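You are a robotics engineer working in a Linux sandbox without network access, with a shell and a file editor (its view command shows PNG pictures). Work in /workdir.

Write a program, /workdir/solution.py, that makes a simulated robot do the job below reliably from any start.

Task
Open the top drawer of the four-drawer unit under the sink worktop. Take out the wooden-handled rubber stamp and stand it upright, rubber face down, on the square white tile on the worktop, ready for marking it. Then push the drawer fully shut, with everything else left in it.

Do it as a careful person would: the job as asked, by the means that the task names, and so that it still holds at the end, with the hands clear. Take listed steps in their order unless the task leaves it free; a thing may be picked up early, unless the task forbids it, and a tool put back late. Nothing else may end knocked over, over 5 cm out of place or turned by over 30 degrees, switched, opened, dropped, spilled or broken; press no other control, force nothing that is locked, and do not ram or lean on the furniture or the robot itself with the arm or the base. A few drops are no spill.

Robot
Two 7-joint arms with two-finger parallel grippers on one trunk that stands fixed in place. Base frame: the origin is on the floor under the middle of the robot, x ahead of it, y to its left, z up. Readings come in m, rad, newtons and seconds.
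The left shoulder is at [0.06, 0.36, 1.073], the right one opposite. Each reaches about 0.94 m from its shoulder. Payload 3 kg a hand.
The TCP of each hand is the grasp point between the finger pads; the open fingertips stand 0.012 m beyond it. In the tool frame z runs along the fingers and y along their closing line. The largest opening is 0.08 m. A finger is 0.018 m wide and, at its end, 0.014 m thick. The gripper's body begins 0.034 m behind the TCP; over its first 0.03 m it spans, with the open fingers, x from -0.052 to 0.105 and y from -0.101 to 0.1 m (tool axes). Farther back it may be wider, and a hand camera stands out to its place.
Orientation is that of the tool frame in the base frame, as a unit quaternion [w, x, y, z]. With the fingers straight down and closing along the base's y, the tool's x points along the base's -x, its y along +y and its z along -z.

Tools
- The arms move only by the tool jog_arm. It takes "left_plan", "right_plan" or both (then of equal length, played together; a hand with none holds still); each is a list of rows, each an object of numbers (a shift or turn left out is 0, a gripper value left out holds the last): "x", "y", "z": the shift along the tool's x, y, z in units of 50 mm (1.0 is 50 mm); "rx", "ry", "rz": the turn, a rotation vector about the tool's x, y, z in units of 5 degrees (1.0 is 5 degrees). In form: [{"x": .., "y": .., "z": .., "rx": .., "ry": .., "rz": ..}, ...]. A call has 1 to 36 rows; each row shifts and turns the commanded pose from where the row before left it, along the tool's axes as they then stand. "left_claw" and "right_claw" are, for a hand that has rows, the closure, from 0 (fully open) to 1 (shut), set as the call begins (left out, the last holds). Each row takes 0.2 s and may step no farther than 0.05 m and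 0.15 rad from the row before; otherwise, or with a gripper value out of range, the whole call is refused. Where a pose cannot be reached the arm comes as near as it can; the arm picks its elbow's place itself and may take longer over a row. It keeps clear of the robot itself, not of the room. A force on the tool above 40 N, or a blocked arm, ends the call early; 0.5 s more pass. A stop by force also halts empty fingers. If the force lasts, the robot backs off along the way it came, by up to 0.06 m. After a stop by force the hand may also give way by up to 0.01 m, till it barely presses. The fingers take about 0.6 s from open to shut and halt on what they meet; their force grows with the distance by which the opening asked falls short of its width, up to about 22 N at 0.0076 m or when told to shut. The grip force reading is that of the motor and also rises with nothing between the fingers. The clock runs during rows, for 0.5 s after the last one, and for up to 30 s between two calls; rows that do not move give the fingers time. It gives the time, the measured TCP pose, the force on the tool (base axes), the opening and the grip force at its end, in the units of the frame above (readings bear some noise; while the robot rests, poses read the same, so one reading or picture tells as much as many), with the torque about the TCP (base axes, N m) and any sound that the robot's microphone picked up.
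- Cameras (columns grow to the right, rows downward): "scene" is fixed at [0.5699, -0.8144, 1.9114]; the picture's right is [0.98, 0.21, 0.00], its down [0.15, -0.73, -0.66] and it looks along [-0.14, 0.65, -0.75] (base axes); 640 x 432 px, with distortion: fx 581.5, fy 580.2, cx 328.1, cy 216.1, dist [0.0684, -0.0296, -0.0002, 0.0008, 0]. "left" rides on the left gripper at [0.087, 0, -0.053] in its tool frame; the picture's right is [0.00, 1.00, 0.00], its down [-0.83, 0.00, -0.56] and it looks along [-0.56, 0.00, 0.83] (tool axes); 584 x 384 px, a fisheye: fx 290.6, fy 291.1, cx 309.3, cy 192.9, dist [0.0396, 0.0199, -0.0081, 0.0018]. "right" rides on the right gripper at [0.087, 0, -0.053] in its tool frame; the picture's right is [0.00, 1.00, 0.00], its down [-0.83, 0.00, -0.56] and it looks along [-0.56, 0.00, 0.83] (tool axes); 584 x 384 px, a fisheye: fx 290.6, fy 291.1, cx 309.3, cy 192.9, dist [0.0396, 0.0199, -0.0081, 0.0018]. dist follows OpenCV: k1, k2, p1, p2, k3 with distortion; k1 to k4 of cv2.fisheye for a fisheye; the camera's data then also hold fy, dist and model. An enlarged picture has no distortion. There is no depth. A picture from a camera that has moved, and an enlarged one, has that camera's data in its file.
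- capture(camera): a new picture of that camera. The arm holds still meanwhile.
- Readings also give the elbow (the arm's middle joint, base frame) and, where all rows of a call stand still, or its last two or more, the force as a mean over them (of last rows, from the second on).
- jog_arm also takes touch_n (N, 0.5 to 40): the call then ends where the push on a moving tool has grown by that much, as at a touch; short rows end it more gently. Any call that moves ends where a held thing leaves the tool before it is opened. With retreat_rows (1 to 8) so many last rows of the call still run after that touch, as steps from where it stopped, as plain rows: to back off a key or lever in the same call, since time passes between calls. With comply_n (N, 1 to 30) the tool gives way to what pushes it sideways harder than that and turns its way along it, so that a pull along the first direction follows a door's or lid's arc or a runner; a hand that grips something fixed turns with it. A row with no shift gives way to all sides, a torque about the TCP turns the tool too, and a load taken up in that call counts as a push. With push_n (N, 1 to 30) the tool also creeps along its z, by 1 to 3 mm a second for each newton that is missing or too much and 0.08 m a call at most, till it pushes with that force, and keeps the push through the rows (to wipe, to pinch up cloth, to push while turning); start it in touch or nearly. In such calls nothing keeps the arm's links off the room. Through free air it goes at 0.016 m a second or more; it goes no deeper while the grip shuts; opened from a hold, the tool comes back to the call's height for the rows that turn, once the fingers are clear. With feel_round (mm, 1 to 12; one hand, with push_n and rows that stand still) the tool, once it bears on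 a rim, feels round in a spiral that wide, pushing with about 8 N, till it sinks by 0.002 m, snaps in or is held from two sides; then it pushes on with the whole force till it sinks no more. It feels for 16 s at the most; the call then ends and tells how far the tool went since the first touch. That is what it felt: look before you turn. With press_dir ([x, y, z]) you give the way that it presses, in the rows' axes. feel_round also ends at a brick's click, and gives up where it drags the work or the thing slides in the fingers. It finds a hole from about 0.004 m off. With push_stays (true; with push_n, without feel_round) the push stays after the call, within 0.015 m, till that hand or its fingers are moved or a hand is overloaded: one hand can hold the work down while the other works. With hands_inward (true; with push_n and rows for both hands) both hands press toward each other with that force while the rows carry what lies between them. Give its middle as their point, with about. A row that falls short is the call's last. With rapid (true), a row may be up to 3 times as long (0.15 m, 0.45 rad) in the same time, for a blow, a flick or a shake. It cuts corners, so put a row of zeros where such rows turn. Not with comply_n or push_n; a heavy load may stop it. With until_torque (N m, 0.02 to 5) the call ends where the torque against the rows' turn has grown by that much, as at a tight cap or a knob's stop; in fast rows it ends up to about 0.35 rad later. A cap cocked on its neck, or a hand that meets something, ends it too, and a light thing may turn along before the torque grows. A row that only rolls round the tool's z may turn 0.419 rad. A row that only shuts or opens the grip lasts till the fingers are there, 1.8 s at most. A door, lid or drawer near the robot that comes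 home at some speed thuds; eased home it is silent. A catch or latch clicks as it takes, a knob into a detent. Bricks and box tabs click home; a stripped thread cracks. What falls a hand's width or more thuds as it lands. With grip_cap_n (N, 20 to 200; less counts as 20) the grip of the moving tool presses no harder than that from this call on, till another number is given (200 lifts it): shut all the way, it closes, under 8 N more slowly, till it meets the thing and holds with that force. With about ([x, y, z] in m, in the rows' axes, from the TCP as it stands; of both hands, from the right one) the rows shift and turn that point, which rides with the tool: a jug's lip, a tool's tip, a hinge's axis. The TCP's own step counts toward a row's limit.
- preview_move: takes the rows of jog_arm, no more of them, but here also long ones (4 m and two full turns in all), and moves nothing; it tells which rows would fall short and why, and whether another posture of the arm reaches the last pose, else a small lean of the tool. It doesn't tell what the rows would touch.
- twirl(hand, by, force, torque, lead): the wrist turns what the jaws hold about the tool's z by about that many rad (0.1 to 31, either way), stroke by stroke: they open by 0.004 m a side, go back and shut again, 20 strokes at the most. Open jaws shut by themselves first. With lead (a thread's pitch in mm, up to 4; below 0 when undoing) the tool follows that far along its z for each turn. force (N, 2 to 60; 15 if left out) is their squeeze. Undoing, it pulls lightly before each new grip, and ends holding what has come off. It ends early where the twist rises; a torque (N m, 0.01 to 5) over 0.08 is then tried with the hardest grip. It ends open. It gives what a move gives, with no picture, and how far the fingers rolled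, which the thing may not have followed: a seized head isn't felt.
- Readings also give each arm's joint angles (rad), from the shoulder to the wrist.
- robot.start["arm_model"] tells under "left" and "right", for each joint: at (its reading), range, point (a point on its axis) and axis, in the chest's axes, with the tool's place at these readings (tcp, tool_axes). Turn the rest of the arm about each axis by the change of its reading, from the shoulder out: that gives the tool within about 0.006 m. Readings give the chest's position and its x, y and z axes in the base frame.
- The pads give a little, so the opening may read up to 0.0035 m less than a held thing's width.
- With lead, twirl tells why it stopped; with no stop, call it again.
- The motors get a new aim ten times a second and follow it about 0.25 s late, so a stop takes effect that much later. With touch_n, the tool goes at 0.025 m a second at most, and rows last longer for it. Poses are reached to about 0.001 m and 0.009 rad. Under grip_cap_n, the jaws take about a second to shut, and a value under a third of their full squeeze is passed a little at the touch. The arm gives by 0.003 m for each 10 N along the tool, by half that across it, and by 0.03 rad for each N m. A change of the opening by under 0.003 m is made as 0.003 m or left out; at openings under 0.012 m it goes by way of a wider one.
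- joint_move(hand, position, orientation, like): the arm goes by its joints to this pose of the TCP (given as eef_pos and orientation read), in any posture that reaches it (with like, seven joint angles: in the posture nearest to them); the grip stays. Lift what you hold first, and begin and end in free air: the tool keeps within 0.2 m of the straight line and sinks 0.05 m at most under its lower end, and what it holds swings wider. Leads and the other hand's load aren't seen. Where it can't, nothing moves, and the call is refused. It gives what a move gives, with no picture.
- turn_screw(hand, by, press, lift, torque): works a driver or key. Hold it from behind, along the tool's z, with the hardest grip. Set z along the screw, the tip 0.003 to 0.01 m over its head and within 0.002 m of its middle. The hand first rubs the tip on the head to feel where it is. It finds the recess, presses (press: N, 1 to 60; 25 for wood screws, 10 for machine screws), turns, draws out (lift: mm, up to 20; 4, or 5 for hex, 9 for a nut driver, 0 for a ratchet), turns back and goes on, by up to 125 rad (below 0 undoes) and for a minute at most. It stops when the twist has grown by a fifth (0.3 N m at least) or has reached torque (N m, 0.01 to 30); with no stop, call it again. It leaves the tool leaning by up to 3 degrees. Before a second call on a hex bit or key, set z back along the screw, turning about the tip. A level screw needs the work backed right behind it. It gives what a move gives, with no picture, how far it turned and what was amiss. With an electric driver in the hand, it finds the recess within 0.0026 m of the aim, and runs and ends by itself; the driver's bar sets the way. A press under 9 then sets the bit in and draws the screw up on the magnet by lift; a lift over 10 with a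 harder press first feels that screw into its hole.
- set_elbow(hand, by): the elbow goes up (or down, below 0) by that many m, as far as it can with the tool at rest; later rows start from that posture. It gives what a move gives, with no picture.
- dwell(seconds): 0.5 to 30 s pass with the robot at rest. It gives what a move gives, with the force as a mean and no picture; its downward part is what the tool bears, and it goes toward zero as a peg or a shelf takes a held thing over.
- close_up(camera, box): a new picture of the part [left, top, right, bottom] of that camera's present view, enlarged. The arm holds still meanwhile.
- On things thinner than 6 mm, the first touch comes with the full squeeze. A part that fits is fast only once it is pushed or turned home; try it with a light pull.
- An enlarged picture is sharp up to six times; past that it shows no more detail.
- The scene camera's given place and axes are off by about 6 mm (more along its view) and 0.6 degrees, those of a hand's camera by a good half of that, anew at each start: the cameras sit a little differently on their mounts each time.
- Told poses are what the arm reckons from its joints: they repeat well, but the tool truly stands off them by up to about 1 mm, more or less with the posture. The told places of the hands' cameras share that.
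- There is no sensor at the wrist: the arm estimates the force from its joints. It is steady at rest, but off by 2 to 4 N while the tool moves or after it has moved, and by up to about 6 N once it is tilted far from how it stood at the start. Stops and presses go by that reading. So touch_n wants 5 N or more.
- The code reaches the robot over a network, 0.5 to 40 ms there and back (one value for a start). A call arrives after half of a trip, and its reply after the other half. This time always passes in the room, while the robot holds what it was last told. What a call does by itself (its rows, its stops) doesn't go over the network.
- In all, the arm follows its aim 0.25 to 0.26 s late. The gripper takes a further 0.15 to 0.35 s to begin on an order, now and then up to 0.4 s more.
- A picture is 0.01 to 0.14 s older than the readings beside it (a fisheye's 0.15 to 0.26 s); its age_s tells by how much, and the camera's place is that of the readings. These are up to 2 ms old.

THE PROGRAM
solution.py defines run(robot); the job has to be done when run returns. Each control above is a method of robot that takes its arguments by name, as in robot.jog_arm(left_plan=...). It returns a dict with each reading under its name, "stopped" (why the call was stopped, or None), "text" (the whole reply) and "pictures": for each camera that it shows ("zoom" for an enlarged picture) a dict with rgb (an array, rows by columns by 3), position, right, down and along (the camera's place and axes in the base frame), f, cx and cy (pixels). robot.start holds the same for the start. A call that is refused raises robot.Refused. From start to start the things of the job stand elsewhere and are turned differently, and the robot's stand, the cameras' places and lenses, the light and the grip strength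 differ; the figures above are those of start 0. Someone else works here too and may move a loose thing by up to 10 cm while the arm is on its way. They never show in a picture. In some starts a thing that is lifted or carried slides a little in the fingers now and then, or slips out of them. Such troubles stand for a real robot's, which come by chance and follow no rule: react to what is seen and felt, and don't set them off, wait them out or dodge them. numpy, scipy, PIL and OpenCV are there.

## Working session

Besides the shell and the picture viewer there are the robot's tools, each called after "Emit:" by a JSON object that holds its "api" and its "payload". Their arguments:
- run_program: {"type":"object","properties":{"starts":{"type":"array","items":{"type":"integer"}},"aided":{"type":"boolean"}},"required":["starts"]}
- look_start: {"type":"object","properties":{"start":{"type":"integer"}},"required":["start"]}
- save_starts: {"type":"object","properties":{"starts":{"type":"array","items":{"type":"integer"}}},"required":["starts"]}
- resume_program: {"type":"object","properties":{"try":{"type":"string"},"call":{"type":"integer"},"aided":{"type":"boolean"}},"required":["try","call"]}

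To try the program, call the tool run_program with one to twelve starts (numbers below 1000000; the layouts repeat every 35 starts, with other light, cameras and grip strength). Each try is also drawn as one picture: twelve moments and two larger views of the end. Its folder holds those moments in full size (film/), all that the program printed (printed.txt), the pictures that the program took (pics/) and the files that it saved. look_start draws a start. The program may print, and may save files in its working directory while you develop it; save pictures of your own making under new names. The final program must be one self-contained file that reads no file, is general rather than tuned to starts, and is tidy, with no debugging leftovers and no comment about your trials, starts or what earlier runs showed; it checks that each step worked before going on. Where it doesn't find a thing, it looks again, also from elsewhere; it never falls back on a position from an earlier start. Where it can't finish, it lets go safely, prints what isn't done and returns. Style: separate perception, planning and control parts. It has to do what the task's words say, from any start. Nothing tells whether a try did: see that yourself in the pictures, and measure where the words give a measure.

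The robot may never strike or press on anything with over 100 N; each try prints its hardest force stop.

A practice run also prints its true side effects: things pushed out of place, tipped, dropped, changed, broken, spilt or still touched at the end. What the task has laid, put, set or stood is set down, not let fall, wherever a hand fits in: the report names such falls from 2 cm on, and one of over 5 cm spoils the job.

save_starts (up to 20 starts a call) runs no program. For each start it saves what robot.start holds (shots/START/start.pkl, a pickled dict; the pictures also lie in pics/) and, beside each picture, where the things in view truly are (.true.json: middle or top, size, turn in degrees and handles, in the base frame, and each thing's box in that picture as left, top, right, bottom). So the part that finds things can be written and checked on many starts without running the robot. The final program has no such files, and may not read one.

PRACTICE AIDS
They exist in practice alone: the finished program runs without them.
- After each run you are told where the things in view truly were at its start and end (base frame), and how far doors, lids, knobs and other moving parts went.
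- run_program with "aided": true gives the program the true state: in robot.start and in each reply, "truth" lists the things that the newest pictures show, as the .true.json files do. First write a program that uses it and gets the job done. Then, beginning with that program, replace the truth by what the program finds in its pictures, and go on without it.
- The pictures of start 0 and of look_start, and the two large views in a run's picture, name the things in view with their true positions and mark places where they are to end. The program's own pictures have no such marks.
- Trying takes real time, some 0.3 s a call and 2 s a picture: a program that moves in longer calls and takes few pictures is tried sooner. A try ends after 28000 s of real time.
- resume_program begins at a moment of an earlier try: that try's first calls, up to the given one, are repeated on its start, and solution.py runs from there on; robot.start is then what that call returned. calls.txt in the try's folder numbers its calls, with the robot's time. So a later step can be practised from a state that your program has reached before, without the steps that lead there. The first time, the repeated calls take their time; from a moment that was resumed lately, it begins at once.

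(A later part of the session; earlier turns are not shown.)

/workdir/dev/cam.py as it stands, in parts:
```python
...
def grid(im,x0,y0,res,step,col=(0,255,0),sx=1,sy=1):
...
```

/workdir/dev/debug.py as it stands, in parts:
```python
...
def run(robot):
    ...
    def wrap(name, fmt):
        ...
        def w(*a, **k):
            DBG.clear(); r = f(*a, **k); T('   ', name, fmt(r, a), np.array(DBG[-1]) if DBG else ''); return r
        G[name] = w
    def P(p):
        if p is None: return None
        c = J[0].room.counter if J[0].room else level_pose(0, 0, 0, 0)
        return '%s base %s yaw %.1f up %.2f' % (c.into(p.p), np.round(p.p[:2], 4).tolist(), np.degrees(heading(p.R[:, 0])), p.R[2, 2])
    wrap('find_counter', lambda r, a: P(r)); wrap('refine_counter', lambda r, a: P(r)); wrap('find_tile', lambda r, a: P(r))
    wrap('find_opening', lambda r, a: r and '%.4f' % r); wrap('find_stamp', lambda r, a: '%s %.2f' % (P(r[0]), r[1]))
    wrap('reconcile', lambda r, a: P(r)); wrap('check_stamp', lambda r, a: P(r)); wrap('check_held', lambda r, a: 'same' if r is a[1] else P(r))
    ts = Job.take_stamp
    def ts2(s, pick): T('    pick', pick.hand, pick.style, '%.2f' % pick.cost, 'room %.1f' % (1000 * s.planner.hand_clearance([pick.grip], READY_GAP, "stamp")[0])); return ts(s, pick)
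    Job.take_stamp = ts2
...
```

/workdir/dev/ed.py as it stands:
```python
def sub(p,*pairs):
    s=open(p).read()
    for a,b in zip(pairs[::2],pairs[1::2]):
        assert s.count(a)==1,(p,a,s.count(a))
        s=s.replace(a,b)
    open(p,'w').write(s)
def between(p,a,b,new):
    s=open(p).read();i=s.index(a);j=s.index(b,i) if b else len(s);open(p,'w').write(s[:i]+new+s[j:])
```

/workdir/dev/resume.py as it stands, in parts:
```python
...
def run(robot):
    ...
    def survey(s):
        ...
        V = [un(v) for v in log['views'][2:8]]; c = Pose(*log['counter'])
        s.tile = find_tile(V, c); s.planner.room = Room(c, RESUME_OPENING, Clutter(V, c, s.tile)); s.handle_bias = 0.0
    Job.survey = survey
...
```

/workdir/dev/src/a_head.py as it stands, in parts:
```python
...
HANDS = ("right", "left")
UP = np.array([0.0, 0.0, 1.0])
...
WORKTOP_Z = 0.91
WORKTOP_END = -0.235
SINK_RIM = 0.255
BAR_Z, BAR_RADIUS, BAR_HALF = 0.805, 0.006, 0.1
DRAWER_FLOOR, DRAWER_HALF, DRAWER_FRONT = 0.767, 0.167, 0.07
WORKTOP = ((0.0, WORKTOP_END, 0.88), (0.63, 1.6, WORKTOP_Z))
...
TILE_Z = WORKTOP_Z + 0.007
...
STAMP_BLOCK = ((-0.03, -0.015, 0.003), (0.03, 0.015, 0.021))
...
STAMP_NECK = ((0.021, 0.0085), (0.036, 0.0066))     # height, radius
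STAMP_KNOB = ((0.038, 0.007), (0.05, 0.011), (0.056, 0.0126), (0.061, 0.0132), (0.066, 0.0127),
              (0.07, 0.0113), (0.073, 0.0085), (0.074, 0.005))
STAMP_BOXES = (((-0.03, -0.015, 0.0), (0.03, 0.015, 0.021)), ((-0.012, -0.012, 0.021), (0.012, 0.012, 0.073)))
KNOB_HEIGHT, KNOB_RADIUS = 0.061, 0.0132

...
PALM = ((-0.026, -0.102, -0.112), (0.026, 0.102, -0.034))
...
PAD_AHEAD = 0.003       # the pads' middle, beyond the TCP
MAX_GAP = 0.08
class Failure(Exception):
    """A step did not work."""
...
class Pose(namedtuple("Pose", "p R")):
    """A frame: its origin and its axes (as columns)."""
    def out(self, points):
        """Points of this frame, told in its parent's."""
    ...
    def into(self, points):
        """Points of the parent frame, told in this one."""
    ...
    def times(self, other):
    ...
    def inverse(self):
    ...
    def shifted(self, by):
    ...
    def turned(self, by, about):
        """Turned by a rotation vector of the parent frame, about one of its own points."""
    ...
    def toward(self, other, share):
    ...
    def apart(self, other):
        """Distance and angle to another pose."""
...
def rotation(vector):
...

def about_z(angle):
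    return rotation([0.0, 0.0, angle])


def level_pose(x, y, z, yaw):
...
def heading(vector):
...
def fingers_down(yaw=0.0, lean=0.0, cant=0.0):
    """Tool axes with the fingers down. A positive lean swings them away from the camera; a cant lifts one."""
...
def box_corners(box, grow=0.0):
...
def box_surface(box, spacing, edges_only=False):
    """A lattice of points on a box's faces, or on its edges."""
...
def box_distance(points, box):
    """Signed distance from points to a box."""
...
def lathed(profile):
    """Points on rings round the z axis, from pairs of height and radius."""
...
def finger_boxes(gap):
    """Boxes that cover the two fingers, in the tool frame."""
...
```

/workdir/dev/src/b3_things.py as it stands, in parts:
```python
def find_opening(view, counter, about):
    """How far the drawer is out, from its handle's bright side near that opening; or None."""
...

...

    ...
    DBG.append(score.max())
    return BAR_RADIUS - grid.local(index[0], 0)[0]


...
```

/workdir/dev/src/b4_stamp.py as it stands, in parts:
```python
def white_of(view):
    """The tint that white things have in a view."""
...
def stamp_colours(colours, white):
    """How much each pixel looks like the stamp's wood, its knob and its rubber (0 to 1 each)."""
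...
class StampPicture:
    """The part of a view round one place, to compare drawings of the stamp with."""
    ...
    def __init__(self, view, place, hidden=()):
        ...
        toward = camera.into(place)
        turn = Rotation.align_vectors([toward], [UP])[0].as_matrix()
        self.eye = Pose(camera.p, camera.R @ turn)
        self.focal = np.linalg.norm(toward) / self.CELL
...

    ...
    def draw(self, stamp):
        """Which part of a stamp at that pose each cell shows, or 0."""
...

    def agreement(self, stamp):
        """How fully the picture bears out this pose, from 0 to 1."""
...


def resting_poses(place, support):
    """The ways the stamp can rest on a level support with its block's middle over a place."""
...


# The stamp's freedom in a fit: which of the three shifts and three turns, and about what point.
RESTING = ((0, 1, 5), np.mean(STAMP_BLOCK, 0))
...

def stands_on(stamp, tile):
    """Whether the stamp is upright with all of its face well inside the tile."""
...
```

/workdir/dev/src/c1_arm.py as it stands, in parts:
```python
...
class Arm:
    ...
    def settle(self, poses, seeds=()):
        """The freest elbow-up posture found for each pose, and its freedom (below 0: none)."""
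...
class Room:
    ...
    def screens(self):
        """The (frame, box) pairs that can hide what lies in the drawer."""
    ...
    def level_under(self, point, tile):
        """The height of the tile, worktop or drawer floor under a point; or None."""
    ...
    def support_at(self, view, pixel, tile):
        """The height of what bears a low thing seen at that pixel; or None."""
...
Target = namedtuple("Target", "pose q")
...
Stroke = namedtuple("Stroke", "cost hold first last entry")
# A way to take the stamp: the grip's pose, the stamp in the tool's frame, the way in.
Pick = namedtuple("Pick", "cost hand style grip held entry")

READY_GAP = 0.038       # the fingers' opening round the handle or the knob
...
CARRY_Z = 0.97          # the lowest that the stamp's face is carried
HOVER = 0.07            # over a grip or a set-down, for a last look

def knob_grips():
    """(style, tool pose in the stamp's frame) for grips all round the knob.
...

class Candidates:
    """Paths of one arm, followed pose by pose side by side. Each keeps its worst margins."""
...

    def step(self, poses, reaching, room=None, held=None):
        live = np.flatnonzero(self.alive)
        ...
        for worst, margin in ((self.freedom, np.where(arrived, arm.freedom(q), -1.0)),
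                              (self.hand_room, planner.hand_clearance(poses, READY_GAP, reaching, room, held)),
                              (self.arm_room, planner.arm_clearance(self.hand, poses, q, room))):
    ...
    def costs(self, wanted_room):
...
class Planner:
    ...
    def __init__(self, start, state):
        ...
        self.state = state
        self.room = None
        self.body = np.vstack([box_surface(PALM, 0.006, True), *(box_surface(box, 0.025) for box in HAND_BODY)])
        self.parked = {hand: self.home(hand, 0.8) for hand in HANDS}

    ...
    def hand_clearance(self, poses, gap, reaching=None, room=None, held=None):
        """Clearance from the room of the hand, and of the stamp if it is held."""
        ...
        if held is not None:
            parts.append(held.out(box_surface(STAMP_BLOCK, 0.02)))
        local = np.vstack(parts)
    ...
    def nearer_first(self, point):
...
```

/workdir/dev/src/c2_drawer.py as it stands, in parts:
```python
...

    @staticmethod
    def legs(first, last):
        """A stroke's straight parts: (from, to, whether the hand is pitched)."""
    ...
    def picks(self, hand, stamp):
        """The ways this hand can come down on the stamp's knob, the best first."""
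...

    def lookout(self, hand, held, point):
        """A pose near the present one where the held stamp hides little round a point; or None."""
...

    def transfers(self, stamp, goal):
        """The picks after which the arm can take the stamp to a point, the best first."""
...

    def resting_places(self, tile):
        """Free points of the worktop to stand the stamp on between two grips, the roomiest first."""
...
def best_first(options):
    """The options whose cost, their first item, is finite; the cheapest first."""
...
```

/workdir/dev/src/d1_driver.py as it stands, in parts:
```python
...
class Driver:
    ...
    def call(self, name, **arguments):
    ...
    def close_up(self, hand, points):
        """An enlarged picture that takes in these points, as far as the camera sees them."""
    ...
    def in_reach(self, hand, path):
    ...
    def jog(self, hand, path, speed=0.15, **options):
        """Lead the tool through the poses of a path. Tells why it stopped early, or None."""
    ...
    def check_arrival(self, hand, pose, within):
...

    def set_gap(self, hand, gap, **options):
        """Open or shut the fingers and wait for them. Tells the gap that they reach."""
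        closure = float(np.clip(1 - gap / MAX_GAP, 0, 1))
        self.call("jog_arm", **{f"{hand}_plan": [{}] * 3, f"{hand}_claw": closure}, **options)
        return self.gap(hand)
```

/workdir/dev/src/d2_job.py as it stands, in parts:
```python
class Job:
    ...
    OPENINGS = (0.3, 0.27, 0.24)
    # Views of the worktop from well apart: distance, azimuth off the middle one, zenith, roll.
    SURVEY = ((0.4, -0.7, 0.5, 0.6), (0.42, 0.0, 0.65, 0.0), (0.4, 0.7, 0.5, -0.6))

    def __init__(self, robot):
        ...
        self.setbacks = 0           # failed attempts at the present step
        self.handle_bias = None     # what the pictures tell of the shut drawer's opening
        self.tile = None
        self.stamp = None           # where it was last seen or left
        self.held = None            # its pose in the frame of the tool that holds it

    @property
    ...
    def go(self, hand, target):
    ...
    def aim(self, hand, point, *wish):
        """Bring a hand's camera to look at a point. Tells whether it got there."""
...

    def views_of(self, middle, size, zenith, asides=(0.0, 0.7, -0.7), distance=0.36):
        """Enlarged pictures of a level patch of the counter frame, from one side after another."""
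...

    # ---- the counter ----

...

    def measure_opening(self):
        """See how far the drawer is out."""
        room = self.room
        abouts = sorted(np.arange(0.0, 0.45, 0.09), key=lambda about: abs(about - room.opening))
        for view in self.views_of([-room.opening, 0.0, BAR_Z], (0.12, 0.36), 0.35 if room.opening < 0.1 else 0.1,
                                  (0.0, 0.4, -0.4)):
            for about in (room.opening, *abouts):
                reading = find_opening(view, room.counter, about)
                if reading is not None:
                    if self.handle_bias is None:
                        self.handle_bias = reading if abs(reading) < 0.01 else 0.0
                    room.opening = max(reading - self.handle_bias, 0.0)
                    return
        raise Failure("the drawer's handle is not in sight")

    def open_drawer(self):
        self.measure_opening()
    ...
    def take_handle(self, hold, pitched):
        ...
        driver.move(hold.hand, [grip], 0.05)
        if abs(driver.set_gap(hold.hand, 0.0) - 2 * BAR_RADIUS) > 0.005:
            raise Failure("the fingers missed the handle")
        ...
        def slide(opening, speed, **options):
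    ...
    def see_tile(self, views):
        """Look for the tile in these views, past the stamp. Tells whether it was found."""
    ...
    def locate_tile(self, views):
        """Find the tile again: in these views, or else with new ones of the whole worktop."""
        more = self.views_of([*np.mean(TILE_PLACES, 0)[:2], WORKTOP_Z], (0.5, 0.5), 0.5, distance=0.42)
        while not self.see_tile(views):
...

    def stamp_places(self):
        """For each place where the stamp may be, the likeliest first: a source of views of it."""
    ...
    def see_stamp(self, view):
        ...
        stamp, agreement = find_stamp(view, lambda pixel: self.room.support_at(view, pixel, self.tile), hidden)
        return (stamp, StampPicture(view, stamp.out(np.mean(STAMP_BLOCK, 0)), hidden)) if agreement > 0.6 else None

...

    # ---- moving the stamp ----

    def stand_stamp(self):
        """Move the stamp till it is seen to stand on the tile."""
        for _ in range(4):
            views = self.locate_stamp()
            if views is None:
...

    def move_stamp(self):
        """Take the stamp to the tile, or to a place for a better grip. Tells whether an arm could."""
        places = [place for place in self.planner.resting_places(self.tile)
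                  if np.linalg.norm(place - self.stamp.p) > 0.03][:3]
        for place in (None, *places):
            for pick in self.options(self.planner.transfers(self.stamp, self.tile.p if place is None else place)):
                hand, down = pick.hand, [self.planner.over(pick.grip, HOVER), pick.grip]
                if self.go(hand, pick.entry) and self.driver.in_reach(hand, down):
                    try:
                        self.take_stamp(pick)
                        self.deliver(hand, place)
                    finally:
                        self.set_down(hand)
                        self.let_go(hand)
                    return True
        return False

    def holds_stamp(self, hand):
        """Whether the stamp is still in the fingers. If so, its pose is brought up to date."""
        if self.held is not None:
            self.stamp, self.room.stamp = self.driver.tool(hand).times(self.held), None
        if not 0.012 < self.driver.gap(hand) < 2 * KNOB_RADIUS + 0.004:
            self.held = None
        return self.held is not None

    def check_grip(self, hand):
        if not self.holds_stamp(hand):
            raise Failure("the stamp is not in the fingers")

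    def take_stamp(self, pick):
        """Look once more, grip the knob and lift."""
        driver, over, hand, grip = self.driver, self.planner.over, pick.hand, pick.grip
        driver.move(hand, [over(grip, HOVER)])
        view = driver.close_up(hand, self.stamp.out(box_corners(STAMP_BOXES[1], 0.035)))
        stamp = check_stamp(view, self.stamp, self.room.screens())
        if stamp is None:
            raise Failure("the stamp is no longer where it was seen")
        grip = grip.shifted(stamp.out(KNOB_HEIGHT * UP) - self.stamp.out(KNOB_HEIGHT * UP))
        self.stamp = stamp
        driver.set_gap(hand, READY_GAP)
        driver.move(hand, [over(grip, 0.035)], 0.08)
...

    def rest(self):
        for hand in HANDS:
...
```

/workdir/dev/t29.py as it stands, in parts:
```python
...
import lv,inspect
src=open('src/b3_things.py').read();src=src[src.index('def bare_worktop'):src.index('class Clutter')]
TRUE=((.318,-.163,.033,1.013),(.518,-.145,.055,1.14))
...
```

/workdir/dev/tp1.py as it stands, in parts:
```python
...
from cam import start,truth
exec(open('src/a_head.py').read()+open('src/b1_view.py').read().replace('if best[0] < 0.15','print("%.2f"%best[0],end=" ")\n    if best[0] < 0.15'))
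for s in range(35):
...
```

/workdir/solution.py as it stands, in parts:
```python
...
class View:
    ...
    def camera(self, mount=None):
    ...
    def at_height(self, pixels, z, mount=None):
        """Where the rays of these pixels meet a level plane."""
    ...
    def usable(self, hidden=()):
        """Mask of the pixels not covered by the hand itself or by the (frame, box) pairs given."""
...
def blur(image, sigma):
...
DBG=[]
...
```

```bash
cd /workdir/dev && cp -r src src_v1 && python3 - <<'E'
from ed import *
# ---------- head
sub('src/a_head.py','WORKTOP_END = -0.235','WORKTOP_END = -0.233',
'DRAWER_FLOOR, DRAWER_HALF','BAR_SHINE = 0.0037      # from the bar\'s axis to the far edge of its bright side\nDRAWER_FLOOR, DRAWER_HALF',
'KNOB_HEIGHT, KNOB_RADIUS = 0.061, 0.0132','BLOCK_MIDDLE, KNOB_MIDDLE, KNOB_RADIUS = np.mean(STAMP_BLOCK, 0), 0.061 * UP, 0.0132')
sub('src/b3_things.py','return BAR_RADIUS - grid.local','return BAR_SHINE - grid.local')
# ---------- stamp perception
p='src/b4_stamp.py'
between(p,'    def agreement(self','def resting_poses','''    def evidence(self, stamp):
        """For the warm parts and for the knob: how many cells bear out this pose, and how many should."""
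        drawing = self.draw(stamp)
        masks = np.dstack([drawing == kind for kind in (self.WOOD, self.KNOB, self.RUBBER)])
        cores = ndimage.minimum_filter(masks, (3, 3, 1)) & self.seen[..., None]
        around = ndimage.maximum_filter(masks, (25, 25, 1)) & ~ndimage.maximum_filter(drawing > 0, 3)[..., None]
        wood, dark, rubber = np.moveaxis(self.likeness, -1, 0)
        warm = wood[cores[..., 0]].sum() + np.maximum(wood, rubber)[cores[..., 2]].sum()
        return np.array([[warm, cores[..., ::2].sum() + (self.likeness * around)[..., ::2].sum()],
                         [dark[cores[..., 1]].sum(), cores[..., 1].sum()]])


def agreement(pictures, stamp, trusted=False):
    """How fully the pictures bear out a pose, from 0 to 1. A trusted pose may have its block hidden."""
    warm, dark = sum(picture.evidence(stamp) for picture in pictures)
    warm += 150 * trusted
    return min(warm[0] / max(warm[1], 150), 0.25 + dark[0] / max(dark[1], 200))


''')
between(p,'# The stamp\'s freedom','def stands_on','''def resting_guesses(picture, support, count):
    """The resting poses that suit a picture best."""
    slid = [picture.slide(pose) for pose in resting_poses(picture.place, support)]
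    return [pose for _, pose in sorted(slid, key=lambda guess: -guess[0])[:count]]


def total_score(pictures, stamp):
    return sum(picture.score(stamp) for picture in pictures)


# The stamp's freedom in a fit, out of three shifts and three turns.
RESTING, LEANING, GRIPPED = np.eye(6)[[0, 1, 5]], np.eye(6), np.eye(6)[3:]


def fit_stamp(pictures, guesses, freedom=RESTING, pivot=BLOCK_MIDDLE):
    """The pose near one of the guesses that suits the pictures best."""

    def climb(stamp):
        best = total_score(pictures, stamp)
        for step in (0.003, 0.0015, 0.0007, 0.0003):
            for _ in range(12):
                before = best
                for move in np.vstack([freedom, -freedom]) * step:
                    moved = stamp.turned(move[3:] / 0.035, pivot).shifted(move[:3])
                    score = total_score(pictures, moved)
                    if score > best:
                        best, stamp = score, moved
                if best == before:
                    break
        return best, stamp

    return max(map(climb, guesses), key=lambda fit: fit[0])[1]


# Where the stamp may be: how well the picture agrees, its pose, and the level that it rests on.
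Sighting = namedtuple("Sighting", "agreement stamp support")


def spot_stamp(view, support_at, hidden):
    """Sightings of what may be the stamp, the likeliest first.

    support_at tells for a pixel the height of the surface that it shows, or None.
    """
    warm = stamp_colours(blur(view.rgb, 1.0), white_of(view))[..., ::2].sum(2) * view.usable() > 0.6
    _, _, sizes, centres = cv2.connectedComponentsWithStats(warm.astype(np.uint8))
    sightings = []
    for blob in 1 + np.argsort(-sizes[1:, cv2.CC_STAT_AREA])[:8]:
        support = support_at(centres[blob])
        if support is None:
            continue
        place = view.at_height(centres[blob], support + 0.018)
        area = sizes[blob, cv2.CC_STAT_AREA] * (np.linalg.norm(place - view.camera().p) / view.focal[0]) ** 2
        if area < 0.5e-4:
            continue
        picture = StampPicture(view, place, hidden)
        stamp = fit_stamp([picture], resting_guesses(picture, support, 4))
        sightings.append(Sighting(agreement([picture], stamp), stamp, support))
        if sightings[-1].agreement > 0.85:
            break
    return sorted((seen for seen in sightings if seen.agreement > 0.15), key=lambda seen: -seen.agreement)


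def measure_stamp(views, sighting, hidden):
    """The pose of a sighted stamp, from views from several sides; or None if they do not bear it out.

    Two views do for an upright stamp. A fallen one, which may be propped on something, needs more.
    """
    pictures = [StampPicture(view, sighting.stamp.out(BLOCK_MIDDLE), hidden) for view in views]
    stamp = fit_stamp(pictures, [sighting.stamp, pictures[-1].slide(sighting.stamp)[1]])
    DBG.append(agreement(pictures, stamp))
    if stamp.R[2, 2] > 0.99 and min(agreement([picture], stamp, True) for picture in pictures) > 0.8:
        return stamp if agreement(pictures, stamp) > 0.8 else None
    if len(views) < 4:
        return None
    guesses = [stamp, *(pose for picture in pictures for pose in resting_guesses(picture, sighting.support, 2))]
    propped = [guess.turned(tip * guess.R[:, axis], BLOCK_MIDDLE).shifted(0.03 * abs(tip) * UP)
               for guess in guesses for axis in range(3) for tip in (0.3, -0.3)]
    ranked = sorted([*guesses, *propped], key=lambda guess: -total_score(pictures, guess))
    stamp = fit_stamp(pictures, ranked[:4], LEANING)
    DBG.append((DBG[-1], agreement(pictures, stamp)))
    return stamp if agreement(pictures, stamp) > 0.7 else None


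def check_stamp(view, stamp, hidden):
    """The stamp's pose bettered by a new view, if it is still about where it was; or None."""
    picture = StampPicture(view, stamp.out(BLOCK_MIDDLE), hidden)
    fitted = fit_stamp([picture], [stamp, picture.slide(stamp)[1]])
    moved = np.linalg.norm(fitted.out([BLOCK_MIDDLE, KNOB_MIDDLE]) - stamp.out([BLOCK_MIDDLE, KNOB_MIDDLE]), axis=1)
    DBG.append((agreement([picture], fitted, True), *moved))
    return stamp.toward(fitted, 0.5) if moved.max() < 0.008 and agreement([picture], fitted, True) > 0.6 else None


def check_held(view, stamp):
    """The pose of the held stamp: as given, unless the view shows it swung in the fingers."""
    picture, pivot = StampPicture(view, view.tool.p), stamp.into(view.tool.out(PAD_AHEAD * UP))
    swung = [stamp.turned(angle * view.tool.R[:, 1], pivot) for angle in np.arange(-1.5, 1.6, 0.15)]
    fitted = fit_stamp([picture], [stamp, *sorted(swung, key=picture.score)[-2:]], GRIPPED, pivot)
    DBG.append((agreement([picture], stamp), agreement([picture], fitted), np.degrees(fitted.apart(stamp)[1])))
    sure = agreement([picture], fitted) > max(0.6, agreement([picture], stamp) + 0.15)
    return fitted if sure and fitted.apart(stamp)[1] > 0.14 else stamp


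''')
sub(p,'np.mean(STAMP_BLOCK, 0)','BLOCK_MIDDLE')
# ---------- grips
p='src/c1_arm.py'
sub(p,'''# A way to take the stamp: the grip's pose, the stamp in the tool's frame, the way in.
Pick = namedtuple("Pick", "cost hand style grip held entry")
''','''# A way to grip the stamp: its kind, the tool's pose, the fingers' opening beforehand, and
# the stamp in the tool's frame afterwards.
Grip = namedtuple("Grip", "cost style pose gap held")
# A grip with an arm that can make it, and the way in.
Pick = namedtuple("Pick", "cost hand grip entry")
''')
between(p,'def knob_grips','class Candidates','''# Where a fallen stamp can be pinched: a point, the stamp's axis to close along, the width there.
PINCHES = (*(((x, y, 0.0105), 2, 0.021) for x in (0.023, -0.023) for y in (0.009, 0.0, -0.009)),
           *(((0.0, y, 0.012), 0, 0.06) for y in (0.009, 0.0, -0.009)),
           *(((x, 0.0, 0.012), 1, 0.03) for x in (0.02, -0.02)),
           *((KNOB_MIDDLE, axis, 2 * KNOB_RADIUS) for axis in (0, 1)))
STAMP_SKIN = np.vstack([box_surface(STAMP_BOXES[0], 0.005), lathed(STAMP_NECK), lathed(STAMP_KNOB)])


def over(grip, height):
    """The pose from which the open fingers slide down to a grip, on either side of the stamp."""
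    closing = grip.R[:, 1]
    way = UP - closing[2] * closing
    return grip.shifted(min(height, HOVER) * way / way[2] + max(height - HOVER, 0.0) * UP)


def knob_grips(stamp):
    """Grips all round the knob, in which the stamp can be stood up.

    A style is the lean, the cant and how far the TCP stays short of the knob's middle.
    """
    slight = itertools.product((0.0, 0.15, -0.15, 0.3, -0.3, 0.45, -0.45),
                               (0.0, 0.15, -0.15, 0.3, -0.3, 0.42, -0.42), (0.002,))
    strong = itertools.product((-0.6, -0.8, -1.0, -1.2), (0.0,), (0.002, 0.005))
    for lean, cant, short in (*slight, *strong):
        cost = 0.4 * abs(lean) + max(lean - 0.2, 0) + 1.5 * abs(cant) + 50 * short
        tilted = fingers_down(0.0, lean, cant)
        for spin in np.radians(10) * np.arange(36):
            relative = level_pose(*KNOB_MIDDLE, spin).times(Pose(-short * tilted[:, 2], tilted))
            pose = stamp.times(relative)
            if abs(pose.R[2, 1]) < 0.45 and pose.R[2, 2] < -0.3:
                yield Grip(cost, (lean, cant, short), pose, READY_GAP, relative.inverse())


def pinch_grips(stamp):
    """Grips that only serve to fetch a fallen stamp. Made askew, they turn it square to the pads."""
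    askew = (0.0, 0.22, -0.22, 0.44, -0.44)
    for (point, axis, width), side in itertools.product(PINCHES, (1, -1)):
        closing, gap = side * stamp.R[:, axis], np.clip(width + 0.018, READY_GAP, MAX_GAP)
        if abs(closing[2]) > 0.6:
            continue
        for twist, cant, lean in itertools.product(askew, askew, (0.0, 0.3, -0.3, 0.6, -0.6)):
            axes = fingers_down(heading(closing) - np.pi / 2 + twist, lean, np.arcsin(closing[2]) + cant)
            pose = Pose(stamp.out(point) - 0.004 * axes[:, 2], axes)
            skin = np.vstack([over(pose, height).into(stamp.out(STAMP_SKIN)) for height in (0.0, 0.02)])
            if min(box_distance(skin, box).min() for box in (PALM, *finger_boxes(gap))) > 0.002:
                held = pose.inverse().times(stamp.turned(turn_between(closing, axes[:, 1]), point))
                yield Grip(abs(twist) + 1.2 * abs(cant) + 0.3 * abs(lean), (axis, twist, cant, lean), pose, gap, held)


def footing(stamp, upright):
    """The frame, in the stamp's own, of the side to set it down on: its face, or its lowest side."""
    if upright or stamp.R[2, 2] > 0.7:
        return level_pose(0, 0, 0, 0)
    axis = np.abs(stamp.R[2, :2]).argmax()
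    upward = np.sign(stamp.R[2, axis]) * np.eye(3)[axis]
    return Pose(KNOB_MIDDLE / 2 - STAMP_BLOCK[1][axis] * upward, rotation(turn_between(UP, upward)))


''')
sub(p,'def step(self, poses, reaching, room=None, held=None):','def step(self, poses, reaching, room=None, gap=READY_GAP, held=None):',
'planner.hand_clearance(poses, READY_GAP, reaching','planner.hand_clearance(poses, gap, reaching',
'parts.append(held.out(box_surface(STAMP_BLOCK, 0.02)))','parts += [held.out(box_surface(box, 0.02)) for box in STAMP_BOXES]',
'        self.room = None\n','        self.room = None\n        self.shunned = []       # tool poses of grips that have failed\n')
sub('src/a_head.py','def about_z(','''def turn_between(first, second):
    """The rotation vector that takes one direction to another by the shortest way."""
    return Rotation.align_vectors([second], [first])[0].as_rotvec()


def about_z(''')
sub('src/b4_stamp.py','turn = Rotation.align_vectors([toward], [UP])[0].as_matrix()\n        self.eye = Pose(camera.p, camera.R @ turn)','self.eye = Pose(camera.p, camera.R @ rotation(turn_between(UP, toward)))')
p='src/c2_drawer.py'
between(p,'    @staticmethod\n    def over','    def lookout','''    def picks(self, hand, grips):
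        """The ways this hand can come down to one of the grips, the best first."""
        found = []
        for gap in {grip.gap for grip in grips}:
            alike = [grip for grip in grips if grip.gap == gap]
            clear = self.hand_clearance([grip.pose for grip in alike], gap, "stamp") > 0.004
            alike = list(itertools.compress(alike, clear))
            if not alike:
                continue
            q, freedom = self.arms[hand].settle([grip.pose for grip in alike])
            paths = Candidates(self, hand, q, freedom > 0)
            rise = max(CARRY_Z + KNOB_MIDDLE[2] - alike[0].pose.p[2], 0.1)
            for height in (0.0, 0.015, 0.035, HOVER, (HOVER + rise) / 2, rise):
                entries = [over(grip.pose, height) for grip in alike]
                paths.step(entries, "stamp", gap=gap)
            found += [Pick(risk + grip.cost + 2 * self.failures_near(grip.pose), hand, grip, Target(entry, posture))
                      for risk, grip, entry, posture in zip(paths.costs(0.02), alike, entries, paths.q)]
        return best_first(found)

    def failures_near(self, pose):
        return sum(np.linalg.norm(pose.p - other.p) < 0.012 and abs(pose.R[:, 1] @ other.R[:, 1]) > 0.95
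                   for other in self.shunned)

    def carries(self, hand, begin, held, goal, upright, gap):
        """Paths that take the held stamp from a target to hover level over a point, the best first.

        A stamp that is only laid down should have its knob toward the robot.
        """
        foot = held.times(footing(begin.pose.times(held), upright))
        righted = rotation(turn_between(begin.pose.R @ foot.R[:, 2], UP)) @ begin.pose.R
        routes, wishes = [], []
        for turn, height in itertools.product(np.radians(15) * np.arange(-14, 15), (0.0, 0.04, 0.09)):
            axes = about_z(turn) @ righted
            end = Pose(goal - axes @ foot.p, axes)
            level = max(end.p[2] + CARRY_Z - goal[2], CARRY_Z + KNOB_MIDDLE[2]) + height
            first, last = np.r_[begin.pose.p[:2], level], np.r_[end.p[:2], level]
            routes.append([Pose(first, begin.pose.R).toward(Pose(first, righted), 0.5),
                           *(Pose(first + share * (last - first), about_z(share * turn) @ righted)
                             for share in np.linspace(0, 1, 8)),
                           end.shifted(HOVER * UP), end.shifted(0.03 * UP), end])
            wishes.append(0.1 * abs(turn) + 4 * height + 0.5 * (axes @ held.R)[0, 2])
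        paths = Candidates(self, hand, np.tile(begin.q, (len(routes), 1)),
                           self.hand_clearance([route[-1] for route in routes], gap, "stamp") > 0.004)
        for number, stage in enumerate(zip(*routes)):
            paths.step(stage, "stamp", gap=gap, held=held if number < len(routes[0]) - 2 else None)
        return best_first([(risk + wish, route[:-2]) for risk, wish, route in zip(paths.costs(0.03), wishes, routes)])

''')
between(p,'    def transfers','    def resting_places','''    def transfers(self, stamp, goal, upright):
        """The picks after which the arm can stand or lay the stamp at a point, the best first."""
        grips, found = list(knob_grips(stamp) if upright else pinch_grips(stamp)), []
        for hand in HANDS:
            if upright:
                at_goal = self.picks(hand, list(knob_grips(level_pose(*goal, 0.0))))
                extra = {pick.grip.style: pick.cost for pick in reversed(at_goal)}
            else:
                extra = {grip.style: 0.0 for grip in grips}
            found += [(pick.cost + extra[pick.grip.style], pick)
                      for pick in self.picks(hand, [grip for grip in grips if grip.style in extra])]
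        return (pick for _, pick in best_first(found)[:24]
                if self.carries(pick.hand, pick.entry, pick.grip.held, goal, upright, pick.grip.gap))

''')
# ---------- driver
between('src/d1_driver.py','    def set_gap',None,'''    def set_gap(self, hand, gap, **options):
        """Open or shut the fingers and wait for them. Tells the gap that they reach."""
        order = {f"{hand}_plan": [{}] * 3, f"{hand}_claw": float(np.clip(1 - gap / MAX_GAP, 0, 1)), **options}
        if self.call("jog_arm", **order)["stopped"]:
            self.call("jog_arm", **order)       # a stop halts the fingers too
        return self.gap(hand)


''')
# ---------- job
p='src/d2_job.py'
sub(p,'''    # Views of the worktop from well apart: distance, azimuth off the middle one, zenith, roll.
    SURVEY = ((0.4, -0.7, 0.5, 0.6), (0.42, 0.0, 0.65, 0.0), (0.4, 0.7, 0.5, -0.6))
''','''    # Stations of the camera: distance, azimuth off the middle one, zenith, roll.
    SURVEY = ((0.4, -0.7, 0.5, 0.6), (0.42, 0.0, 0.65, 0.0), (0.4, 0.7, 0.5, -0.6))
    ALL_ROUND = ((0.28, 1.3, 0.45, -1.0), (0.28, -1.3, 0.45, 1.0), (0.26, 0.0, 0.4, 0.0), (0.26, 0.5, 0.1, 0.0))
''',
'''        self.handle_bias = None     # what the pictures tell of the shut drawer's opening
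''','''        self.handle_seen = False
''',
'''        self.held = None            # its pose in the frame of the tool that holds it
''','''        self.grip = None            # how it is held, while it is
''')
between(p,'    def views_of','    # ---- the counter','''    def views_of(self, middle, size, stations):
        """Enlarged pictures of a level patch of the counter frame, from one station after another."""
        counter, half = self.room.counter, np.r_[size, 0.0] / 2
        point, corners = counter.out(middle), counter.out(middle + box_corners((-half, half)))
        for hand in self.planner.nearer_first(point):
            for distance, aside, zenith, roll in stations:
                if self.aim(hand, point, distance, heading(counter.R[:, 0]) + aside, zenith, roll):
                    if self.driver.gap(hand) < MAX_GAP - 0.005:
                        self.driver.set_gap(hand, MAX_GAP)
                    yield self.driver.close_up(hand, corners)

    @staticmethod
    def fan(distance, zenith, asides=(0.0, 0.5, -0.5)):
        return [(distance, aside, zenith, 0.0) for aside in asides]

''')
between(p,'    def measure_opening','    def open_drawer','''    def measure_opening(self):
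        """See how far the drawer is out. The first sight of the shut one sets the counter's depth."""
        room = self.room
        abouts = sorted(np.arange(0.0, 0.45, 0.09), key=lambda about: abs(about - room.opening))
        stations = self.fan(0.36, 0.35 if room.opening < 0.1 else 0.1)
        for view in self.views_of([-room.opening, 0.0, BAR_Z], (0.12, 0.36), stations):
            for about in (room.opening, *abouts):
                reading = find_opening(view, room.counter, about)
                if reading is not None:
                    if not self.handle_seen and abs(reading) < 0.01:
                        room.counter, reading = room.counter.shifted(-reading * room.counter.R[:, 0]), 0.0
                    room.opening, self.handle_seen = max(reading, 0.0), True
                    return
        raise Failure("the drawer's handle is not in sight")

''')
sub(p,'driver.set_gap(hold.hand, 0.0) - 2','driver.set_gap(hold.hand, 0.0, comply_n=5) - 2',
'(0.5, 0.5), 0.5, distance=0.42)','(0.5, 0.5), self.SURVEY)')
between(p,'    def stamp_places','    # ---- moving the stamp','''    def search_views(self):
        """Views of the places where the stamp may be, the likeliest first."""
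        opening, places = self.room.opening, [([0.2, 0.0, WORKTOP_Z], (0.45, 0.5), self.SURVEY)]
        if opening > 0.1:
            middle = [(DRAWER_FRONT - opening) / 2, 0.0, DRAWER_FLOOR + 0.015]
            places.insert(0, (middle, (opening - 0.05, 0.33), [*self.fan(0.36, 0.1, [0.35]), *self.SURVEY]))
        if self.stamp is not None:
            x, y, z = self.room.counter.into(self.stamp.p)
            if x > 0 and z > WORKTOP_Z - 0.02:
                places.insert(0, ([x, y, WORKTOP_Z], (0.28, 0.28), self.fan(0.36, 0.5)))
        sources = [self.views_of(*place) for place in places]
        for count in (1, 3):
            for source in sources:
                yield from itertools.islice(source, count)

    def locate_stamp(self):
        """Find the stamp, and measure its pose from several sides. Tells these views, or None."""
        room, dismissed = self.room, []
        for first in self.search_views():
            for sighting in spot_stamp(first, lambda pixel: room.support_at(first, pixel, self.tile), room.screens()):
                place = room.counter.into(sighting.stamp.out(BLOCK_MIDDLE))
                if sum(np.linalg.norm(place - other) < 0.03 for other in dismissed) > (sighting.agreement > 0.7):
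                    continue
                views = [first]
                for view in itertools.islice(self.views_of(place, (0.17, 0.17), self.ALL_ROUND), 3):
                    views.append(view)
                    stamp = measure_stamp(views, sighting, room.screens())
                    if stamp is not None:
                        self.stamp = room.stamp = stamp
                        return views
                dismissed.append(place)
        return None

''')
sub(p,'''        for _ in range(4):
            views = self.locate_stamp()''','''        for _ in range(6):
            views = self.locate_stamp()''')
between(p,'    def move_stamp','    def rest(','''    def move_stamp(self):
        """Take the stamp to the tile, or to a place for a better grip. Tells whether an arm could.

        One that has fallen in the drawer, where the hand has little room, is first laid on the worktop.
        """
        stamp, planner = self.stamp, self.planner
        places = [place for place in planner.resting_places(self.tile) if np.linalg.norm(place - stamp.p) > 0.04][:3]
        errands = [(place, False) for place in places if stamp.R[2, 2] < 0.9]
        if stamp.R[2, 2] > 0.7 or stamp.p[2] > WORKTOP_Z - 0.02:
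            errands = [(place, True) for place in (None, *places)] + errands
        for place, upright in errands:
            for pick in planner.transfers(stamp, self.tile.p if place is None else place, upright):
                hand, down = pick.hand, [over(pick.grip.pose, HOVER), pick.grip.pose]
                if self.go(hand, pick.entry) and self.driver.in_reach(hand, down):
                    try:
                        self.take_stamp(pick)
                        self.deliver(hand, place, upright)
                    finally:
                        self.set_down(hand)
                        self.let_go(hand, pick.grip.gap)
                    return True
        return False

    def holds_stamp(self, hand):
        """Whether the stamp is still in the fingers. Its pose is brought up to date."""
        if self.grip is not None:
            self.stamp, self.room.stamp = self.driver.tool(hand).times(self.grip.held), None
            if not 0.012 < self.driver.gap(hand) < self.grip.gap - 0.004:
                self.grip = None
        return self.grip is not None

    def check_grip(self, hand):
        if not self.holds_stamp(hand):
            raise Failure("the stamp is not in the fingers")

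    def take_stamp(self, pick):
        """Look once more, grip the stamp and lift it."""
        driver, hand, pose = self.driver, pick.hand, pick.grip.pose
        self.planner.shunned.append(pose)       # till it has worked
        driver.move(hand, [over(pose, HOVER)])
        view = driver.close_up(hand, self.stamp.out(box_corners(STAMP_BOXES[1], 0.035)))
        stamp = check_stamp(view, self.stamp, self.room.screens())
        if stamp is None:
            raise Failure("the stamp is not seen where it was")
        pose, self.stamp = Pose(stamp.out(self.stamp.into(pose.p)), pose.R), stamp
        driver.set_gap(hand, pick.grip.gap)
        driver.move(hand, [over(pose, 0.035)], 0.08)
        driver.jog(hand, [pose], 0.02, touch_n=7)
        driver.check_arrival(hand, pose, 0.004)
        driver.set_gap(hand, 0.0)
        self.grip = pick.grip
        self.check_grip(hand)
        self.planner.shunned.pop()
        self.lead(hand, [over(pose, 0.025), over(pose, HOVER), pick.entry.pose], 0.08)

    def lead(self, hand, path, speed):
        """Move the hand with the stamp, which has to stay in it."""
        stopped = self.driver.jog(hand, path, speed)
        self.check_grip(hand)
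        if stopped:
            raise Failure(f"the {hand} hand was stopped: {stopped}")
        self.driver.check_arrival(hand, path[-1], 0.008)

    def carry(self, hand, goal, upright):
        """Bring the held stamp to hover over a point. Tells whether the arm could."""
        here = self.planner.here(hand)
        for _, path in self.planner.carries(hand, here, self.grip.held, goal, upright, self.grip.gap)[:6]:
            if self.driver.in_reach(hand, [*path, path[-1].shifted(-HOVER * UP)]):
                self.lead(hand, path, 0.12)
                return True
        return False

    def look_at_grip(self, hand, *also):
        """See how the stamp sits in the fingers. Tells the view, which takes in other points too."""
        around = self.stamp.out(box_corners(STAMP_BOXES[1], 0.03))
        view = self.driver.close_up(hand, np.vstack([around, *also]))
        self.check_grip(hand)
        self.stamp = check_held(view, self.stamp)
        self.grip = self.grip._replace(held=view.tool.inverse().times(self.stamp))
        return view

    def follow_tile(self, hand):
        """From over the tile's last place, see where it is now; if need be from a step aside."""
        around = self.tile.out(box_corners(((-0.15, -0.15, 0.0), (0.15, 0.15, 0.0))))
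        if not self.see_tile([self.look_at_grip(hand, around)]):
            hover, aside = self.driver.tool(hand), self.planner.lookout(hand, self.grip.held, self.tile.p)
            if aside is not None and self.driver.in_reach(hand, [aside]):
                self.lead(hand, [aside], 0.1)
                self.see_tile([self.look_at_grip(hand, around)])
                self.lead(hand, [hover], 0.1)

    def deliver(self, hand, place, upright):
        """Bring the held stamp over a place of the worktop, or with none over the tile."""
        self.look_at_grip(hand)
        for _ in range(4):
            goal, foot = self.tile.p if place is None else place, self.stamp.times(footing(self.stamp, upright))
            if np.linalg.norm(foot.p - goal - HOVER * UP) < 0.01 and foot.R[2, 2] > np.cos(0.12):
                return
            if not self.carry(hand, goal, upright):
                any(self.carry(hand, other, False) for other in self.planner.resting_places(self.tile))
                return
            if place is None:
                self.follow_tile(hand)
            else:
                self.look_at_grip(hand)

    def set_down(self, hand):
        """If the stamp is held, lower it till it bears on what lies under it."""
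        touches = 0
        for _ in range(5):
            if not self.holds_stamp(hand) or touches == 2:
                return
            tool, level = self.driver.tool(hand), self.room.level_under(self.stamp.p, self.tile) or DRAWER_FLOOR
            above = self.stamp.out(STAMP_SKIN)[:, 2].min() - level
            if above < (0.004 if touches else -0.01):
                return
            down, speed = (above - 0.02, 0.025) if above > 0.03 else (above + 0.012, 0.006)
            stopped = self.driver.jog(hand, [tool.shifted(-down * UP)], speed, touch_n=6)
            stuck = tool.apart(self.driver.tool(hand))[0] < 0.003
            touches = (touches * stuck + 1) if stopped else 0

    def let_go(self, hand, gap):
        """Open the fingers and rise clear."""
        if self.holds_stamp(hand):
            self.room.stamp, self.grip = self.stamp, None
        self.driver.set_gap(hand, max(gap, self.driver.gap(hand)))
        tool = self.driver.tool(hand)
        rise = TILE_Z + KNOB_MIDDLE[2] + HOVER - tool.p[2]
        if rise > 0.03:
            self.driver.move(hand, [over(tool, 0.03)], 0.04)
            self.driver.move(hand, [over(tool, height) for height in (min(rise, HOVER), rise)])

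''')
sub('debug.py',"wrap('find_stamp', lambda r, a: '%s %.2f' % (P(r[0]), r[1]))","wrap('spot_stamp', lambda r, a: ' ; '.join('%s %.2f' % (P(x.stamp), x.agreement) for x in r[:3]))",
"wrap('reconcile', lambda","wrap('measure_stamp', lambda",
"pick.style, '%.2f' % pick.cost, 'room %.1f' % (1000 * s.planner.hand_clearance([pick.grip], READY_GAP, \"stamp\")[0]))","pick.grip.style, '%.2f' % pick.cost, 'room %.1f' % (1000 * s.planner.hand_clearance([pick.grip.pose], pick.grip.gap, 'stamp')[0]))")
sub('resume.py',"s.handle_bias = 0.0","s.handle_seen = True")
E
./build.sh debug.py; grep -n "KNOB_HEIGHT\|planner.over\|self.over\|np.mean(STAMP_BLOCK" ../solution.py; python3 -m pyflakes ../solution.py 2>&1 | head; cat t3.py | head -40
```

```text
1850 /workdir/solution.py
61:BLOCK_MIDDLE, KNOB_MIDDLE, KNOB_RADIUS = np.mean(STAMP_BLOCK, 0), 0.061 * UP, 0.0132
1384:        self.overviews = [self.driver.view(hand, robot.start["pictures"][hand]) for hand in HANDS]
1460:            self.overviews.append(driver.capture(hand))
1461:        counter = find_counter(self.overviews)
python3.13: No module named pyflakes
from tp2 import *
import lg,pickle
np.set_printoptions(precision=2,suppress=True,linewidth=200)
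class Cl:
    def distance(s,l):
        r=[]
        for x,y,rad,top in((.318,-.163,.045,1.03),(.478,.117,.06,1.15),(.518,-.145,.06,1.15),(.118,.157,.06,.96)):
            r.append(np.hypot(np.maximum(np.hypot(l[...,0]-x,l[...,1]-y)-rad,0),np.maximum(l[...,2]-top,0)))
        return np.min(r,0)
if __name__=='__main__':
  rng=np.random.default_rng(0)
  for s in map(int,sys.argv[1:]):
    d,pl=setup(s);pl.room.clutter=Cl();t=time.time();st=pl.strokes((0.3,0.27,0.24));t1=time.time()
    pl.room.opening=st[0].last;back=pl.strokes((0.0,))
    T=truth(s)['blank tile'];goal=np.r_[T['centre'][:2],TILE_Z];X,Y,W=pickle.load(open('stamps.pkl','rb')).get(s,(rng.uniform(.107,.136),rng.uniform(.1,.14),rng.uniform(0,3)));stamp=pl.room.counter.times(level_pose(X-pl.room.opening,Y,DRAWER_FLOOR,W))
    t2=time.time();tr=next(pl.transfers(stamp,goal),None);t3=time.time();o=''
    if tr is None:
        for p in pl.resting_places(level_pose(*goal,0))[:1]:
            a=next(pl.transfers(stamp,p),None);b=next(pl.transfers(level_pose(*p,0),goal),None)
            o+=' via %s %s %s'%(pl.room.counter.into(p)[:2],a and (a[0].hand,a[0].tilt,'%.2f'%a[0].cost),b and (b[0].hand,b[0].tilt,'%.2f'%b[0].cost))
            if a and b: break
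    print(s,'%.3f %.3f'%(X,Y),'L %.2f cost %.2f %s back %.2f (%.1fs)'%(st[0].last,st[0].cost,st[0].hold.hand,back[0].cost,t1-t),tr and (tr[0].hand,tr[0].tilt,'%.2f'%tr[0].cost,'%.1fmm'%(1000*pl.hand_clearance([tr[0].grip],READY_GAP)[0])),o,'%.1fs'%(time.time()-t2),flush=True)
```

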